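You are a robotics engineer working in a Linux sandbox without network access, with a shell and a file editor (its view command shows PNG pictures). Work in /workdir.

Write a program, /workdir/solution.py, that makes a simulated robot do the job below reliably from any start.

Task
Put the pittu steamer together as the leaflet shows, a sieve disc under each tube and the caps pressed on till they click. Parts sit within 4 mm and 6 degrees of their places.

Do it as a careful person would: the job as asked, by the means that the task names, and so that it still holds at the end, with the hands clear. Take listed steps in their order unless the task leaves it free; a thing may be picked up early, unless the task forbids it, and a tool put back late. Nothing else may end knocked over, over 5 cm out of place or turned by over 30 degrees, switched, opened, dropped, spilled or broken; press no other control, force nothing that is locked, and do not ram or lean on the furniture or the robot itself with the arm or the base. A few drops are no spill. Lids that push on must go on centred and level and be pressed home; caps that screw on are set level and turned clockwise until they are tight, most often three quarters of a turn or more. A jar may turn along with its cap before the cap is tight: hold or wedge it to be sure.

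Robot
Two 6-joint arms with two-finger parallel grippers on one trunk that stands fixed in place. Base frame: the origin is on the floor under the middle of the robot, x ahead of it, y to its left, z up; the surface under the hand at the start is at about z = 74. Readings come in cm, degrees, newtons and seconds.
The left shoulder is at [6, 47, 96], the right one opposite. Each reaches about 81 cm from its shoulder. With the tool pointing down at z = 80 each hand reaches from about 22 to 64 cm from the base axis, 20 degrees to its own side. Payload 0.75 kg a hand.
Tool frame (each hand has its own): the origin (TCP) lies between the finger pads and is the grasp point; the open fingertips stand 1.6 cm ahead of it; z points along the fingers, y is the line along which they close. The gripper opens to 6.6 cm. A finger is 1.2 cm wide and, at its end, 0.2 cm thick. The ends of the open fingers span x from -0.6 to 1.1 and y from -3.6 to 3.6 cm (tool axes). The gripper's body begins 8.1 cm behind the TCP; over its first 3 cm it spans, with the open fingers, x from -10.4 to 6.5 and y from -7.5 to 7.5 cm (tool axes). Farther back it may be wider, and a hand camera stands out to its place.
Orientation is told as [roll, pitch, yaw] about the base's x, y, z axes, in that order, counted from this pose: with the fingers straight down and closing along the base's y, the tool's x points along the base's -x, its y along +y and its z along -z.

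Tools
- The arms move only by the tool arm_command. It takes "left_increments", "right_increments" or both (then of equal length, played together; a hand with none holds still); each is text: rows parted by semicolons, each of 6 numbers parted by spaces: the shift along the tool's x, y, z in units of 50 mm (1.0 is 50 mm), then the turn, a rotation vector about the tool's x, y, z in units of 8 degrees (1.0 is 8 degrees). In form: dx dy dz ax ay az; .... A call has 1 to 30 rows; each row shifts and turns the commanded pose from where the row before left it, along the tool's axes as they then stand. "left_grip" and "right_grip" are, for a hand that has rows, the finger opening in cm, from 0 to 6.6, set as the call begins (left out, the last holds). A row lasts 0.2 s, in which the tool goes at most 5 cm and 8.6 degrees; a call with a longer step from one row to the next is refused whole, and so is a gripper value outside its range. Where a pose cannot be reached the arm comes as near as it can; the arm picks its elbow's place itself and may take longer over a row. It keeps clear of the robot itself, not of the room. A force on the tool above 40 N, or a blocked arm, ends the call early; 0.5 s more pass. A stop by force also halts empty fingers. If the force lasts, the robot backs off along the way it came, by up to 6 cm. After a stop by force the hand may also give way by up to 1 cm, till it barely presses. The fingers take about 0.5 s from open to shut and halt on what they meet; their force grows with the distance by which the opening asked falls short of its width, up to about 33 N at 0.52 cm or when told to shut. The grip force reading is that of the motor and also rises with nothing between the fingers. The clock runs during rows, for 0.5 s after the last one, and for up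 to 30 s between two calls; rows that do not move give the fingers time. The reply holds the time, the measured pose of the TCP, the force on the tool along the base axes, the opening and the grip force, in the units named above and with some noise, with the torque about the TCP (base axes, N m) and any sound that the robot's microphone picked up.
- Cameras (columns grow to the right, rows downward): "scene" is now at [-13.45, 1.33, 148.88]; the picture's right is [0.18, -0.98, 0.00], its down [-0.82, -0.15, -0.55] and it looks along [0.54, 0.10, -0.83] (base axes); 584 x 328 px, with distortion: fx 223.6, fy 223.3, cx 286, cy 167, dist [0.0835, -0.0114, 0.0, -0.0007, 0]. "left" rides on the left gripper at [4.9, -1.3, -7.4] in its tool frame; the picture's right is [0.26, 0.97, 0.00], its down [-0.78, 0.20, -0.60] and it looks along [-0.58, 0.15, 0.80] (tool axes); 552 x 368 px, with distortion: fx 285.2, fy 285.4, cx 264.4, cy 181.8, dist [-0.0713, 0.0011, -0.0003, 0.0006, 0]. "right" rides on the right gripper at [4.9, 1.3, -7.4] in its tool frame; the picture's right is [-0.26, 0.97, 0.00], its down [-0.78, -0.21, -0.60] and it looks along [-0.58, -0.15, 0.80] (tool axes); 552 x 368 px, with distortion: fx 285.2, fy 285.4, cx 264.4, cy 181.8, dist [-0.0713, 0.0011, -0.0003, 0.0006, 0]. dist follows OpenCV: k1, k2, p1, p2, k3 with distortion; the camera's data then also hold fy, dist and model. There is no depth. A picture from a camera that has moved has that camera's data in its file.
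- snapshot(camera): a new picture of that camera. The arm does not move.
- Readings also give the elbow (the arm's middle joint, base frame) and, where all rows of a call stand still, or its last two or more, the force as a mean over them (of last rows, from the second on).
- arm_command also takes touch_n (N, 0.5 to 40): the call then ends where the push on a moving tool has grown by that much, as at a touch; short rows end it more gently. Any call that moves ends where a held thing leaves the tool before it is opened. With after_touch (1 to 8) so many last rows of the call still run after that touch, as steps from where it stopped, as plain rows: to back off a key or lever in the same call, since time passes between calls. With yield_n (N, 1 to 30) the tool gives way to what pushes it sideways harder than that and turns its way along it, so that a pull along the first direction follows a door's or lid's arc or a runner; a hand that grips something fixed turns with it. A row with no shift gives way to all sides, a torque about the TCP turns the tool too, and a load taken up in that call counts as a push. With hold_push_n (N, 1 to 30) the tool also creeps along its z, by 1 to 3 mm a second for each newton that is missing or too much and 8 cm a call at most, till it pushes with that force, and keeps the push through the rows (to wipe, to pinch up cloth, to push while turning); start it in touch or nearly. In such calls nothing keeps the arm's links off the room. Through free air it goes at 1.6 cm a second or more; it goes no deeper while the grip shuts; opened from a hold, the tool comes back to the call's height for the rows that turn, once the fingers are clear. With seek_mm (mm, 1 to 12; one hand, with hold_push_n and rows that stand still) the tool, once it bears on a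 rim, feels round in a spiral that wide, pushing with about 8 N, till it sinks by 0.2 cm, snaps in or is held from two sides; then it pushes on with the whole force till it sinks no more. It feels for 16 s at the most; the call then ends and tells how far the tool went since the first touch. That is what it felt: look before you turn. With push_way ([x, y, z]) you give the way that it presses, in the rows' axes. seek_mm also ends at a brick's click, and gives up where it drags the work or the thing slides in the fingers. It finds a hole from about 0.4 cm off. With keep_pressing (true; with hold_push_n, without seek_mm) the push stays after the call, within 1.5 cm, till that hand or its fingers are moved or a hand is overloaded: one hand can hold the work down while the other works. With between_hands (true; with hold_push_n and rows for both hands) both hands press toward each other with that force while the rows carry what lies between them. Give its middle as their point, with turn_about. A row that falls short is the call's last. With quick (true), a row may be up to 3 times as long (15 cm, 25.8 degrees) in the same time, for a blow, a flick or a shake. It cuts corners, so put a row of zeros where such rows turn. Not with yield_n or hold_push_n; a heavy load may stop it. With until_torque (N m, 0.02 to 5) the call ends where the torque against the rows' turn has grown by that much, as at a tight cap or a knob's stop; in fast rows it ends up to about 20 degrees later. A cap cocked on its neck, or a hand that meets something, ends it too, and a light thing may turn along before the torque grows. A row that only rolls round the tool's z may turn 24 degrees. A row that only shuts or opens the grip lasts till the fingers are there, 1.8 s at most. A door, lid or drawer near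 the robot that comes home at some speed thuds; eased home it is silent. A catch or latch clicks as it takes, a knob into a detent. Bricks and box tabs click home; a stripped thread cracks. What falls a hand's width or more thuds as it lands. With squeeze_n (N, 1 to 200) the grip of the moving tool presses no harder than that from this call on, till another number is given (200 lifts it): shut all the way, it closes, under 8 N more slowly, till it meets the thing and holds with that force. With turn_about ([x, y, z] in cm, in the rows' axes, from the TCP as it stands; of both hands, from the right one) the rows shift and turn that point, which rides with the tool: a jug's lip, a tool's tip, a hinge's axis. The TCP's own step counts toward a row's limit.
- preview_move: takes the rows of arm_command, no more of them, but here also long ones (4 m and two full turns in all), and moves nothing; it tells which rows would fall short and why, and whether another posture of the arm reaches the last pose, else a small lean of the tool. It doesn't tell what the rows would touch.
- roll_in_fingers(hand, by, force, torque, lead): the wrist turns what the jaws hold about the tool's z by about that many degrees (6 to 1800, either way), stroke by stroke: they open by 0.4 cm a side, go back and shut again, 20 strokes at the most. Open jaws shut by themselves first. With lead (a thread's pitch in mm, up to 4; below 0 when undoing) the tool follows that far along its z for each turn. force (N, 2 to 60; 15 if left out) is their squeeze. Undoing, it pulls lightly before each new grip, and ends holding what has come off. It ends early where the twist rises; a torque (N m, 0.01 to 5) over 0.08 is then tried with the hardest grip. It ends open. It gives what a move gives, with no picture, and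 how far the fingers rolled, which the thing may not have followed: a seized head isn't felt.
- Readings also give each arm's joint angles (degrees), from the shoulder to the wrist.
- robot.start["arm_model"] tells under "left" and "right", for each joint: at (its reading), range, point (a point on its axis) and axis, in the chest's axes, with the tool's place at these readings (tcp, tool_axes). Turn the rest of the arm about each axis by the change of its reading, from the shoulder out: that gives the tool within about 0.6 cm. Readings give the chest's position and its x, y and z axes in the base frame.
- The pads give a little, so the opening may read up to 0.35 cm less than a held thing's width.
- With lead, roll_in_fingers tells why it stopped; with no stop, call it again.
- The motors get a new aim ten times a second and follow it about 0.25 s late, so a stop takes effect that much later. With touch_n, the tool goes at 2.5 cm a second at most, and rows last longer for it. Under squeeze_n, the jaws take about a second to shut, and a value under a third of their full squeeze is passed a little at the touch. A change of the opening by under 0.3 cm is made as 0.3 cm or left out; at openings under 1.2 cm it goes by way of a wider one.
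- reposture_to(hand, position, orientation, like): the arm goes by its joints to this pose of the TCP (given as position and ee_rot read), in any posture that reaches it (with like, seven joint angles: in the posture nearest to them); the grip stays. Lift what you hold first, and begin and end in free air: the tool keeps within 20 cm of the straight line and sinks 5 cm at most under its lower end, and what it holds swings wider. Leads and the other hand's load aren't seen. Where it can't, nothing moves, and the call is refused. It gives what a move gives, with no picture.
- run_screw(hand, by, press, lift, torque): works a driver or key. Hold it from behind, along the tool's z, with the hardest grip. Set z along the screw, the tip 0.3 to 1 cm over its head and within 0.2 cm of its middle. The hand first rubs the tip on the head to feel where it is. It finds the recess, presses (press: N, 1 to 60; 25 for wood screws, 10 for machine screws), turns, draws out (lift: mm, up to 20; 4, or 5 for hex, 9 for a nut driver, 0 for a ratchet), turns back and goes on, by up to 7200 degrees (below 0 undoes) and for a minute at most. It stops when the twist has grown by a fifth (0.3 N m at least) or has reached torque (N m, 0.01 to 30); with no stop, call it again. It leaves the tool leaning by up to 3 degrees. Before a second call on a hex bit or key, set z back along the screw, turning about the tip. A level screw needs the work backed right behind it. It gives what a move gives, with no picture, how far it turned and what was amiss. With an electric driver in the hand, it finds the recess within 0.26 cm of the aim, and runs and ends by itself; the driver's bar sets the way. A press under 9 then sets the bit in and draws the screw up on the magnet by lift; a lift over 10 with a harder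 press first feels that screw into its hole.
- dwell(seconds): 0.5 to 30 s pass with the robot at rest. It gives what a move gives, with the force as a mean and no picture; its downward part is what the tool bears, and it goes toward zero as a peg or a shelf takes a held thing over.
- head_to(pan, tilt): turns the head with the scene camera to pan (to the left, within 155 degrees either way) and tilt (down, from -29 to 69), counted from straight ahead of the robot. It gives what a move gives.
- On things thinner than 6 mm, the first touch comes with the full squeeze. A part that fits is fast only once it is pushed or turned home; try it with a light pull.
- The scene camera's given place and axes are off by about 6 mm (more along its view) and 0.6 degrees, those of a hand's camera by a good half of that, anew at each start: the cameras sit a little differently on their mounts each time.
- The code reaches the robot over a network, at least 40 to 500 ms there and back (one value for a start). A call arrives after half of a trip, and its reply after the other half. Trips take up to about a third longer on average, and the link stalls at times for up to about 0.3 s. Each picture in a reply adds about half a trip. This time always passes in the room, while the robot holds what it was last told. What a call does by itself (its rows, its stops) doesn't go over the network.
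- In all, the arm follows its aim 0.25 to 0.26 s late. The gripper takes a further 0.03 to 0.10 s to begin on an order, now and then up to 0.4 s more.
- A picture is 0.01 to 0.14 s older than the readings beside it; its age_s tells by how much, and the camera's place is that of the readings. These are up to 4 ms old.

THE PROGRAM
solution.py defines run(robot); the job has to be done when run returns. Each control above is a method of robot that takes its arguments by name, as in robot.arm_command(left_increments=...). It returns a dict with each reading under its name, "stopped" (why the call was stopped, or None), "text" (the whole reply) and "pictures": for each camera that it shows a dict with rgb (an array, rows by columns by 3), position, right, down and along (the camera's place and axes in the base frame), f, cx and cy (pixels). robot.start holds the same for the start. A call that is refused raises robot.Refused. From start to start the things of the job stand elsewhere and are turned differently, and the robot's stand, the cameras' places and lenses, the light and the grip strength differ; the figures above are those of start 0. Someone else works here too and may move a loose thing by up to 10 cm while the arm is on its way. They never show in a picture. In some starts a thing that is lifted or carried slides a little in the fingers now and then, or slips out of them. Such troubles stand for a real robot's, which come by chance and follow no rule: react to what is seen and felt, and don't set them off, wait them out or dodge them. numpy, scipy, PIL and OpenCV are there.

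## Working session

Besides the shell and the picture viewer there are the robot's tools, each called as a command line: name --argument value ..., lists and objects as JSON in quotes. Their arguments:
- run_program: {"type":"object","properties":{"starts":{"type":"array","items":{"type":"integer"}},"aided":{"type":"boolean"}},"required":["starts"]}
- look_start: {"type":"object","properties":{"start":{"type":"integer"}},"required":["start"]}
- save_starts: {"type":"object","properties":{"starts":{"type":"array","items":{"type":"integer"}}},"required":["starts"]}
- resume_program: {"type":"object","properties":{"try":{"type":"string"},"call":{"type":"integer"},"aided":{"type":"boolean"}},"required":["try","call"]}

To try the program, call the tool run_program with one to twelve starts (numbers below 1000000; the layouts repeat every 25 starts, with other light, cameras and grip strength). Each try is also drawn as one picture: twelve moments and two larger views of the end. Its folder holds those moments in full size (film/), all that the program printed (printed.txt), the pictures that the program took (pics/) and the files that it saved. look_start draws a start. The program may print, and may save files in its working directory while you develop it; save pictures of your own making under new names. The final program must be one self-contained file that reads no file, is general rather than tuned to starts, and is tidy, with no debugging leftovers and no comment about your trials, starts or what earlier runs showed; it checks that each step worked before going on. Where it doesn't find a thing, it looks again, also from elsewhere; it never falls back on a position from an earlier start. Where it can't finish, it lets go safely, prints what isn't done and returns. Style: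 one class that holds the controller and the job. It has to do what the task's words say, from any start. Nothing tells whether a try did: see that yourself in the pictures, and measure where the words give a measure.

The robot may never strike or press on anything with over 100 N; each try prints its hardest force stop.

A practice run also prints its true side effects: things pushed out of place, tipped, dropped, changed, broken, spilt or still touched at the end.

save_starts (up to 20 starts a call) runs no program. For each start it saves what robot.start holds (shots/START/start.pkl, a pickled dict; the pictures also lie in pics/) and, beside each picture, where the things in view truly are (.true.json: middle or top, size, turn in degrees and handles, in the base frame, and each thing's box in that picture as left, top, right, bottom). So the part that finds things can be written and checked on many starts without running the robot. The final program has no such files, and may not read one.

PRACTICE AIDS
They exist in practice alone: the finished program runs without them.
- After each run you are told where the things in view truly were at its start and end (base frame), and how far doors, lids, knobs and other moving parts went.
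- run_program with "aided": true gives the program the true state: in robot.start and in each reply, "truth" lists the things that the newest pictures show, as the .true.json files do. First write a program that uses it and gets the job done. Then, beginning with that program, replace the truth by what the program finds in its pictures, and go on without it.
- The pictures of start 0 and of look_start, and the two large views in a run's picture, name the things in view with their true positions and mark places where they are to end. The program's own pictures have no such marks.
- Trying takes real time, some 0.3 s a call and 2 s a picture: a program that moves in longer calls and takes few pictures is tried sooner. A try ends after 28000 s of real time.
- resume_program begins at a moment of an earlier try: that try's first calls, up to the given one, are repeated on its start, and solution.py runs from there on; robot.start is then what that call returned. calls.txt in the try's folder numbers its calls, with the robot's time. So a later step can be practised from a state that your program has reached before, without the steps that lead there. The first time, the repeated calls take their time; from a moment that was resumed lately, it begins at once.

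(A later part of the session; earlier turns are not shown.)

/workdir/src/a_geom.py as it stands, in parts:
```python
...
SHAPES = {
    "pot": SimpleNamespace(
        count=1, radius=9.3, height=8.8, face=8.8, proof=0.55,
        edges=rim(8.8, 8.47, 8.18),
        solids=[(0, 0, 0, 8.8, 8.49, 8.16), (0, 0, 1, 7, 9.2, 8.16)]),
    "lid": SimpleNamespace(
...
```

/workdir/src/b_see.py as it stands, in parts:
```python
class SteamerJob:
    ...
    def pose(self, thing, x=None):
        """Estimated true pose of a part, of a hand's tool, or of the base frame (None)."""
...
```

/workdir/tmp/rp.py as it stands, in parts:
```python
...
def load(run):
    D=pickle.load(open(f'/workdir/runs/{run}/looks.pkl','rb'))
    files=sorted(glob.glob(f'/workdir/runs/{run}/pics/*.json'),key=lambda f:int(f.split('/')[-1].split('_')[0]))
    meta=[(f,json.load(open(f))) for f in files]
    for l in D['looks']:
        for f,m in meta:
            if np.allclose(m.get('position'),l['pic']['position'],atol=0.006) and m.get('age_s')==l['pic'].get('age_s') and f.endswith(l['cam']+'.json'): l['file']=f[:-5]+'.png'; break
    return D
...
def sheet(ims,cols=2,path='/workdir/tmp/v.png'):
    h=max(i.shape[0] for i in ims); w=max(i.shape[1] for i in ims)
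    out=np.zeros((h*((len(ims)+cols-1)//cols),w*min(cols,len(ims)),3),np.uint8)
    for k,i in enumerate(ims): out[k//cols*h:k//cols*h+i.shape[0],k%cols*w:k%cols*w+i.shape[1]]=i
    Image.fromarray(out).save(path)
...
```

```bash
cd /workdir && sed -i 's/    if D: j.clutter,j.spots=D\[.clutter.\],D\[.spots.\]/    if D and D["maps"]: j.leeway,j.clutter=[np.float64(m) for m in D["maps"][0][1:]]\n    else: j.leeway,j.clutter=np.zeros(S.GRID[1][:2]),np.full(S.GRID[1],20.0)/' tmp/rp.py; awk '$1>=212 && $1<=238' runs/016_start13/log.txt | cut -c1-260 | head -60;  awk '$1>=410 && $1<=433' runs/016_start1/log.txt | cut -c1-260
```

```text
212 lower 2.3 [-0.09 -0.04 -0.27] [6.8, 5.4, -1.4]
213 lower 2.3 [-0.05 -0.02  0.06] [8.4, 7.1, -0.5]
214 lower 1.3 [-0.09  0.04  0.17] [-0.2, 0.1, 0.9]
215 lower 0.05 [0.12 0.05 0.43] [0.5, 1.8, 1.5]
217 lower 2.5 [0.01 0.07 0.32] [1.9, 2.5, 2.8]
218 fit lid 0.75/0.3 disc 1.00/0.2 disc 0.84/0.6
218   true pot[46.0, -4.4, 78.4] t0/0 e[-0.1  -0.61  0.02] disc*[45.3, -9.5, 87.5] t2/0 e[-0.05 -0.49 -0.32] in[ 0.12 -0.04  2.61]
219 lower 2.3 [-0.04 -0.06 -0.12] [7.4, 7.1, -0.4]
220 lower 1.3 [0.17 0.04 0.19] [1.5, 0.5, 1.9]
221 lower 0.05 [0.12 0.08 0.07] [0.0, -0.7, 2.0]
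224 fit lid 0.72/0.5 valve 0.90/0.4 disc 0.82/0.4 disc 0.73/0.9
224   true pot[46.0, -4.4, 78.4] t0/0 e[-0.1  -0.61  0.02] disc[45.3, -9.4, 84.4] t0/0 e[-0.04 -0.68  0.05]
224 seated True False [ 0.06 -0.04  0.03] 0.45
224 plan tube cost=7.5 hand=right tilt=25.0 take=0.0 put=0.0 source=[ 66.5 -33.3  74. ] target=[50.6 -3.1 83.4] final=True cpu 62
224 travel right 2.7 2.6 short 0 2
227 fit tube 0.80/0.3 tube 0.98/0.8
227   true pot[46.0, -4.4, 78.4] t0/0 e[-0.1  -0.61  0.02]
229 fit tube 0.77/0.1 tube 0.89/0.9
229   true pot[46.0, -4.4, 78.4] t0/0 e[-0.1  -0.61  0.02]
230 pickmiss [ 0.02 -0.18 -0.  ]
231 grip tube 4.76 30.1 [0.3  0.69 0.36 0.12 0.09 0.31] [0.23 0.7  0.43 0.13 0.14 0.31]
233 fit tube 0.87/0.1 tube 0.95/0.8
233   true pot[46.0, -4.4, 78.4] t0/0 e[-0.1  -0.61  0.02] tube*[67.2, -32.7, 80.3] t1/1 e[-0.38 -0.74  0.05] in[ 5.93 -0.09 12.59]
233 travel right 0.1 1.0 short 0.4 3
237 fit tube 0.75/1.0 tube 0.84/0.8
237   true pot[46.0, -4.4, 78.4] t0/0 e[-0.1  -0.61  0.02] tube*[50.7, -2.5, 94.4] t1/1 e[-0.11 -0.73  0.17] in[ 5.88 -0.14 12.62]
237 MISHAP the lid is not where it was
237 travel right 1.0 0.6 short 0.0 3
238   REPLY arm_command stopped in row 14 (right hand): the held thing left the tool; the commanded pose is now the measured one heard: thud, thud | stopped in row 14 (right hand): the held thing left the tool; the commanded pose is now the measured one 3.63 0
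238 EXC Traceback (most recent call last):
411 fit cap 0.85/0.6
411   true pot[49.0, 14.5, 78.4] t0/0 e[ 0.82 -0.02  0.02] cap*[31.3, -9.9, 77.6] t1/0 e[0.83 0.05 0.14] in[ 0.35 -0.01  3.97]
412 down [-0.05 -0.09  0.11] [-0.7, 0.0, 7.3]
415 fit cap 1.00/0.3 cap 0.99/1.0
415   true pot[49.0, 14.5, 78.4] t0/0 e[ 0.82 -0.02  0.02]
415 plan cap cost=1.5 hand=left tilt=15.0 take=0.0 put=0.0 source=[ 32.  -10.1  74. ] target=[54.1 17.2 94.7] final=True cpu 115
415 travel right 3.5 16.0 short 0 2
417 travel left 19.7 4.6 short 0 2
421 fit cap 0.99/0.9
421   true pot[49.0, 14.5, 78.4] t0/0 e[ 0.82 -0.02  0.02]
423 fit cap 0.94/0.9
423   true pot[49.0, 14.5, 78.4] t0/0 e[ 0.82 -0.02  0.02]
424 pickmiss [ 0.16 -0.03 -0.09]
425 grip cap 1.44 29.4 [0.26 0.75 0.2  0.13 0.19 0.3 ] [0.24 0.78 0.37 0.14 0.12 0.3 ]
427 fit cap 0.96/0.7
427   true pot[49.0, 14.5, 78.4] t0/0 e[ 0.82 -0.02  0.02] cap*[31.5, -10.2, 77.5] t0/1 e[ 0.78  0.05 -0.02] in[1.44 0.02 4.5 ]
427 travel left 1.7 2.2 short 0 3
429   REPLY arm_command stopped in row 10 (left hand): the held thing left the tool; the commanded pose is now the measured one heard: thud | stopped in row 10 (left hand): the held thing left the tool; the commanded pose is now the measured one 0.0 3.44
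429 MISHAP the left arm was stopped: stopped in row 10 (left hand): the held thing left the tool; the commanded pose is now the measured one
430 travel left 11.1 4.4 short 0 2
433 fit lid 0.55/0.3 valve 0.87/0.9 tube 0.91/0.6 tube 0.95/1.0 tube 0.88/0.1 cap 1.00/0.8
433 try cap [47.84 -1.06 74.  ] 0.52
433 try cap [ 80.53 -15.75  74.  ] 0
433 try cap [ 79.85 -11.04  74.  ] 0
433 try cap [76.84 -2.22 74.  ] 0.3
433 try cap [76.6  -5.88 74.  ] 0.41
433   LOST ['cap']
433   true pot[49.0, 14.5, 78.4] t0/0 e[ 0.82 -0.02  0.02] ODD cap[47.0, -1.1, 75.7] t137
433 travel left 4.5 4.3 short 0 2
```

```bash
cd /workdir && sed -n '228,240p' runs/016_start13/calls.txt; sed -n '422,431p' runs/016_start1/calls.txt; grep -c grip runs/016_start*/log.txt; ls runs/016_start13 runs/016_start13/film; cat runs/016_start13/printed.txt | tail -3; cd tmp; python3 rp.py 016_start1 433 436 439 442 >/dev/null
```

```text
228 428.3 s arm_command
229 428.5 s snapshot
230 431.4 s arm_command
231 432.7 s arm_command
232 434.0 s arm_command
233 434.2 s snapshot
234 437.2 s arm_command
235 441.2 s arm_command
236 442.4 s arm_command
237 442.6 s snapshot
238 447.8 s arm_command
422 894.6 s arm_command
423 894.9 s snapshot
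424 897.6 s arm_command
425 898.9 s arm_command
426 900.3 s arm_command
427 900.5 s snapshot
428 904.4 s arm_command
429 907.1 s arm_command
430 908.6 s arm_command
431 911.0 s arm_command
runs/016_start1/log.txt:16
runs/016_start10/log.txt:17
runs/016_start11/log.txt:4
runs/016_start12/log.txt:17
runs/016_start13/log.txt:7
runs/016_start2/log.txt:21
runs/016_start3/log.txt:15
runs/016_start4/log.txt:4
runs/016_start6/log.txt:17
runs/016_start7/log.txt:19
runs/016_start8/log.txt:21
runs/016_start9/log.txt:1
runs/016_start13:
calls.txt
film
film.png
log.txt
looks.pkl
pics
printed.txt
solution.py

runs/016_start13/film:
00_0s.png
01_21s.png
02_43s.png
03_60s.png
04_86s.png
05_109s.png
06_138s.png
07_179s.png
08_252s.png
09_300s.png
10_371s.png
11_448s.png
RuntimeError: the right arm was stopped: stopped in row 14 (right hand): the held thing left the tool; the commanded pose is now the measured one

cpu 65
```

View /workdir/runs/016_start13/film.png

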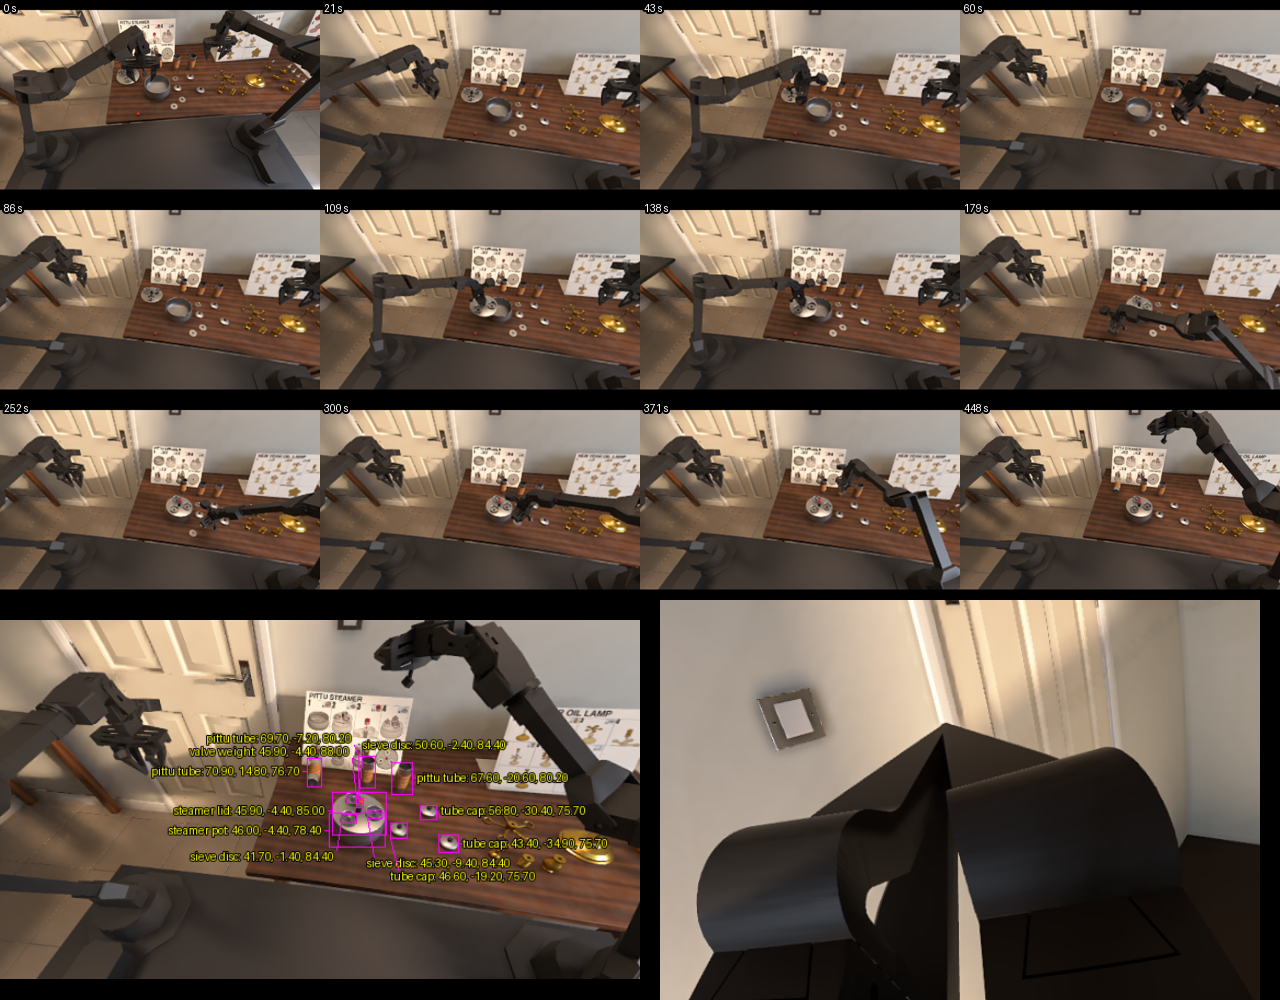

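```bash
cd /workdir/tmp && cat > map.py <<'E'
from rp import *
ims=[]
for run in sys.argv[1:]:
    D=pickle.load(open(f'/workdir/runs/{run}/looks.pkl','rb')); k=4
    n,lee,cl=D['maps'][0]; lee=np.float64(lee); cl=np.float64(cl)
    top=(cl<0).sum(2)
    im=np.zeros((72,128,3),np.uint8)+40; im[lee>0]=(110,70,40); im[top>0]=(60,60,255); im[top>3]=(0,200,200); im[top>8]=(255,60,60)
    im=cv2.resize(im[::-1,::-1],None,fx=k,fy=k,interpolation=cv2.INTER_NEAREST).copy()
    P=lambda x,y:(int((65.5-y)*k),int((85.5-x)*k))
    for kind,pose,lost,*_ in D['looks'][n-1]['post']:
        if pose is not None: cv2.circle(im,P(*pose[:2,3]),int(S.SHAPES[kind].radius*k),(255,255,255),1); cv2.putText(im,kind[:2],P(pose[0,3]-1,pose[1,3]+2),0,0.35,(255,255,0),1)
    seen={}
    for l in D['looks'][:12]:
        for t in l['truth'] or []:
            if not any(w in t['name'] for w in('steamer','valve','sieve','tube')): seen[t['name'],tuple(t['centre'])]=t
    for t in seen.values(): cv2.circle(im,P(*t['centre'][:2]),int(min(t['size'][:2])/2*k),(255,0,255),1)
    cv2.putText(im,run,(5,15),0,0.5,(255,255,255),1); ims.append(im)
sheet(ims,3)
E
python3 map.py $(cd ../runs; ls -d 016*)
```

```text
(no output)
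```

View /workdir/tmp/v.png

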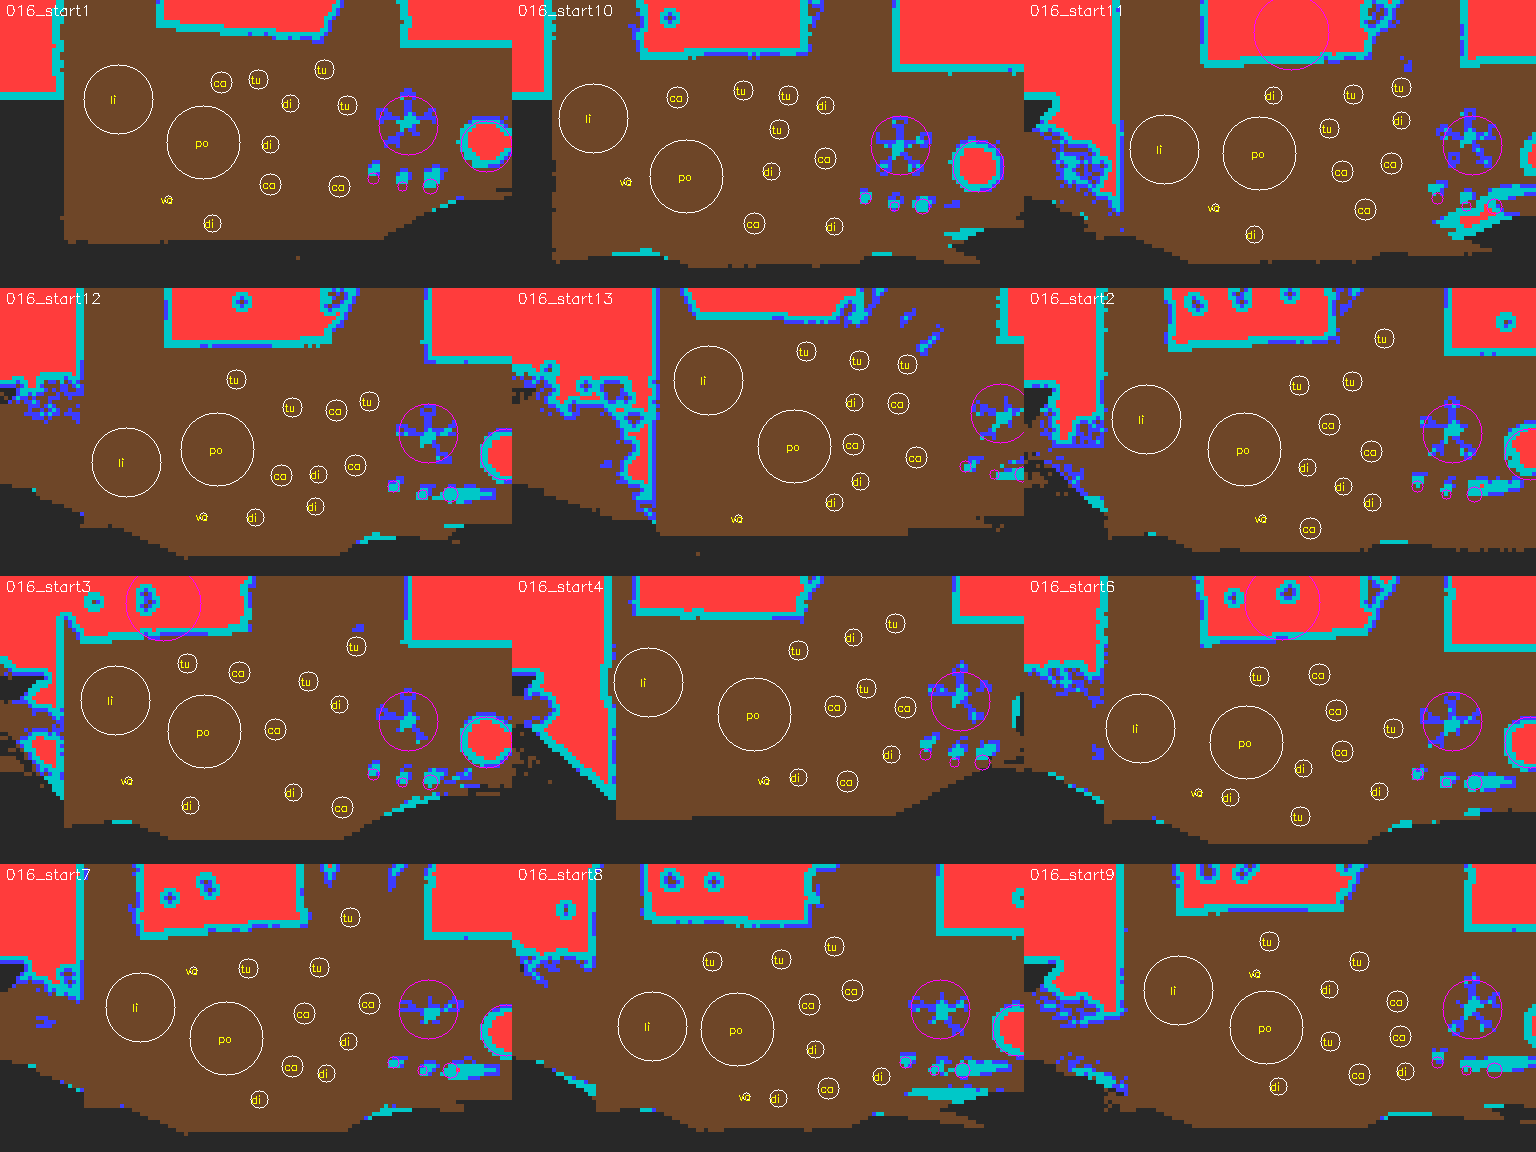

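```bash
cd /workdir; f(){ awk -v a=$2 -v b=$3 '$1>=a && $1<=b' runs/016_start$1/log.txt | sed 's/pot\[[^e]*e/pot e/' | cut -c1-200; echo; }; f 2 276 313 | grep -v "^...   true pot e[^ ]* *[^ ]* *[^ ]*$" | tail -48; f 7 274 286; f 8 385 397
```

```text
276 grip tube 4.72 32.1 [0.35 0.77 0.35 0.14 0.15 0.24] [0.28 0.71 0.37 0.11 0.17 0.28]
278 fit lid 0.66/0.1 disc 0.96/0.2 tube 0.94/0.7 cap 0.86/0.3
278   true pot e[0.98 0.08 0.  ] tube*[35.7, -4.1, 82.7] t0/0 e[0.97 0.11 0.05] in[ 2.37  0.04 11.33]
278 travel left 2.5 1.0 short 0.3 3
282 fit lid 0.52/0.1 tube 0.82/0.7 tube 0.79/0.4 cap 1.00/1.0 cap 0.94/0.8
282   true pot e[0.98 0.08 0.  ] tube*[49.4, 10.2, 94.7] t1/1 e[0.87 0.15 0.03] in[ 2.33  0.04 11.32]
284 lower 2.3 [-0.05 -0.09 -0.07] [9.1, -7.5, 0.3]
285 fit lid 0.15/0.1 tube 0.86/0.7 tube 0.91/0.5 tube 0.71/0.5 cap 0.95/0.8 cap 1.00/0.5
285 fit tube 0.86/0.7 tube 0.90/0.5 tube 0.71/0.5 cap 0.95/0.8 cap 1.00/0.5
285   true pot e[0.98 0.08 0.  ] tube*[49.3, 10.1, 91.9] t0/0 e[ 0.9   0.21 -0.  ] in[ 2.33  0.01 11.33]
286 lower 2.1 [ 0.19 -0.2   0.29] [0.9, -1.2, 0.6]
287 lower 2.1 [-0.24  0.2  -0.31] [-0.3, 0.2, -1.7]
288 lower 2.1 [ 0.1  -0.05  0.34] [-1.3, 1.3, -2.2]
289 lower 2.1 [ 0.04  0.05 -0.22] [8.8, -6.3, 0.4]
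290 lower 1.1 [ 0.02 -0.02  0.49] [7.4, -6.3, 1.3]
292 lower 2.3 [-0.02 -0.1  -0.22] [-3.2, 3.1, -1.3]
293 fit lid 0.20/0.1 tube 0.87/0.7 tube 0.90/0.5 tube 0.73/0.5 cap 0.95/0.8 cap 1.00/0.5
293 fit tube 0.87/0.7 tube 0.90/0.5 tube 0.72/0.5 cap 0.95/0.8 cap 1.00/0.5
293   true pot e[0.98 0.08 0.  ] tube*[49.3, 10.1, 91.7] t0/0 e[0.9  0.17 0.07] in[ 2.33  0.01 11.33]
294 lower 2.1 [-0.01  0.04  0.36] [7.6, -6.4, 0.1]
295 lower 1.1 [ 0.22 -0.16  0.47] [4.2, -3.5, 9.4]
297 lower 2.3 [ 0.19 -0.27  0.29] [1.9, -2.6, 1.0]
298 fit lid 0.25/0.1 tube 0.83/0.7 tube 0.87/0.4 tube 0.71/0.5 cap 0.97/0.9 cap 1.00/0.5
298 fit tube 0.83/0.7 tube 0.88/0.4 tube 0.69/0.5 cap 0.97/0.9 cap 1.00/0.5
298   true pot e[0.98 0.08 0.  ] tube*[49.5, 9.9, 92.3] t0/0 e[ 0.86  0.23 -0.02] in[ 2.36 -0.   11.32]
299 lower 2.1 [ 0.    0.05 -0.25] [9.0, -7.3, 0.4]
300 lower 1.1 [-0.01  0.11  0.38] [6.9, -4.4, 4.1]
302 lower 2.3 [0.09 0.   0.36] [9.5, -6.9, 0.2]
303 fit lid 0.27/0.1 tube 0.83/0.7 tube 0.85/0.4 tube 0.68/0.4 cap 0.98/0.8 cap 1.00/0.5
303 fit tube 0.83/0.7 tube 0.85/0.4 tube 0.68/0.4 cap 0.98/0.8 cap 1.00/0.5
303   true pot e[0.98 0.08 0.  ] tube*[49.4, 10.2, 92.3] t0/0 e[0.92 0.19 0.06] in[ 2.37  0.01 11.32]
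304 lower 2.1 [ 0.11 -0.01 -0.13] [5.1, -3.3, 0.3]
305 lower 2.1 [-0.11  0.13  0.02] [8.1, -7.8, -0.8]
306 lower 2.1 [-0.12  0.19 -0.08] [-8.3, 5.9, -3.4]
307 lower 2.1 [-0.05 -0.01  0.12] [2.2, -1.3, -2.8]
308 lower 1.1 [ 0.2  -0.23  0.51] [4.7, -4.1, 5.0]
310 lower 2.3 [ 0.07 -0.06  0.27] [7.7, -6.9, 0.3]
311 fit lid 0.22/0.1 tube 0.83/0.7 tube 0.87/0.4 tube 0.72/0.5 cap 0.97/0.9 cap 1.00/0.5
311 fit tube 0.83/0.7 tube 0.87/0.4 tube 0.72/0.5 cap 0.98/0.9 cap 1.00/0.5
311   true pot e[0.98 0.08 0.  ] tube*[49.4, 10.1, 92.2] t0/0 e[0.86 0.21 0.06] in[ 2.4   0.01 11.31]
312 lower 2.1 [ 0.02 -0.06  0.05] [7.9, -7.1, 1.5]
313 lower 1.1 [ 0.22 -0.19  0.5 ] [5.6, -3.9, 6.2]
313 MISHAP the tube does not go in
313 travel left -0.3 2.0 short 0 3

275 fit tube 0.72/1.0
275   true pot e[-0.53 -0.26  0.01]
275 plan tube cost=0.7 hand=left tilt=0.0 take=0.0 put=0.0 source=[56. 20. 74.] target=[46.4 11.1 83.4] final=True cpu 83
275 travel left 1.5 3.1 short 0 2
278 fit lid 0.00/0.0 tube 0.98/1.0
278 fit tube 0.98/1.0
278   true pot e[-0.55 -0.25  0.01]
280 fit tube 0.75/1.0
280   true pot e[-0.55 -0.25  0.01]
281 pickmiss [-0.1  -0.04 -0.25]
282 pickmiss [ 0.3  -0.25  0.94]
283 pickmiss [-0.32  0.14 -0.53]
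284 grip tube 5.21 33.2 [0.23 0.77 0.43 0.1  0.14 0.23] [0.29 0.68 0.35 0.14 0.12 0.33]
285 MISHAP the fingers missed the tube
286 plan tube cost=0.7 hand=left tilt=0.0 take=0.0 put=0.0 source=[56.  19.9 74. ] target=[46.4 11.2 83.4] final=True cpu 84
286 travel left 1.7 3.1 short 0 2

386 fit cap 0.92/0.9
386   true pot e[-0.04 -0.31  0.02]
387 pickmiss [ 0.01 -0.24  0.03]
388 pickmiss [-0.17  0.2  -0.23]
389 pickmiss [ 0.07 -0.12  0.23]
390 grip cap 1.41 30.9 [0.24 0.78 0.47 0.14 0.16 0.35] [0.25 0.69 0.52 0.14 0.15 0.36]
392 fit cap 1.00/0.3 cap 0.96/0.7
392   true pot e[-0.04 -0.31  0.02] cap*[29.2, -13.2, 78.4] t1/1 e[ 0.03 -0.26  0.05] in[ 1.56 -0.    4.07]
392 travel left 2.7 2.2 short 0 3
396 fit tube 0.72/0.5 cap 0.88/0.4 cap 0.86/0.2 cap 0.92/0.7
396   true pot e[-0.04 -0.31  0.02] cap*[44.0, 4.3, 100.1] t0/0 e[ 0.02 -0.25 -0.02] in[ 1.59 -0.01  4.04]
396 MISHAP the tube is not where it was
396 travel left 2.2 2.0 short 0 3
```

```bash
cd /workdir/tmp && python3 rp.py 016_start2 282 285 016_start8 396 016_start13 237 | head -20; awk '$1>=232 && $1<=240' ../runs/016_start2/log.txt | cut -c1-200; grep seated ../runs/016_start2/log.txt
```

```text
282
   fit lid 0.52/0.1 tube 0.82/0.7 tube 0.79/0.4 cap 1.00/1.0 cap 0.94/0.8
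285
   fit lid 0.15/0.1 tube 0.86/0.7 tube 0.91/0.5 tube 0.71/0.5 cap 0.95/0.8 cap 1.00/0.5
   fit tube 0.86/0.7 tube 0.90/0.5 tube 0.71/0.5 cap 0.95/0.8 cap 1.00/0.5
396
   fit tube 0.72/0.5 cap 0.88/0.4 cap 0.86/0.2 cap 0.92/0.7
237
   fit tube 0.75/1.0 tube 0.84/0.8
232 grip tube 4.72 32.1 [0.35 0.7  0.35 0.14 0.15 0.24] [0.28 0.71 0.37 0.11 0.17 0.28]
234 fit lid 0.72/0.1 disc 0.96/0.2 tube 0.92/0.7 cap 0.86/0.6
234   true pot[44.1, 10.2, 78.4] t0/0 e[0.95 0.13 0.01] tube*[35.2, -3.6, 82.4] t1/1 e[0.96 0.12 0.03] in[ 2.14 -0.02 11.39]
234 travel left 2.2 1.0 short 0.3 3
238 fit lid 0.24/0.1 tube 0.85/0.7 tube 0.82/0.3 tube 0.74/0.5 cap 1.00/0.8 cap 0.99/0.7
238 fit tube 0.85/0.7 tube 0.82/0.3 tube 0.74/0.5 cap 1.00/0.8 cap 0.99/0.7
238   true pot[44.1, 10.2, 78.4] t0/0 e[0.95 0.13 0.01] tube*[49.2, 10.0, 93.6] t0/0 e[0.84 0.29 0.01] in[ 2.11  0.   11.39]
238 MISHAP the lid is not where it was
238 travel left 0.8 2.0 short 0.3 3
 72 seated True False [ 0.07 -0.06  0.09] 0.3
 95 seated True False [ 0.07 -0.02 -0.21] 0.59
122 seated True False [-0.12  0.17 -0.07] 1.34
158 seated True False [ 0.02  0.01 -0.05] 0.14
200 seated True False [ 0.07 -0.03 -0.19] 0.8
368 seated True False [-0.15  0.18 -0.04] 0.13
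417 seated True False [-0.    0.01 -0.11] 0.11
471 seated True False [-0.07 -0.05 -0.09] 0.31
501 seated True False [0.05 0.   0.05] 0.37
551 seated True False [0.02 0.04 0.04] 0.63
614 seated True False [-0.02  0.1   0.07] 0.87
```

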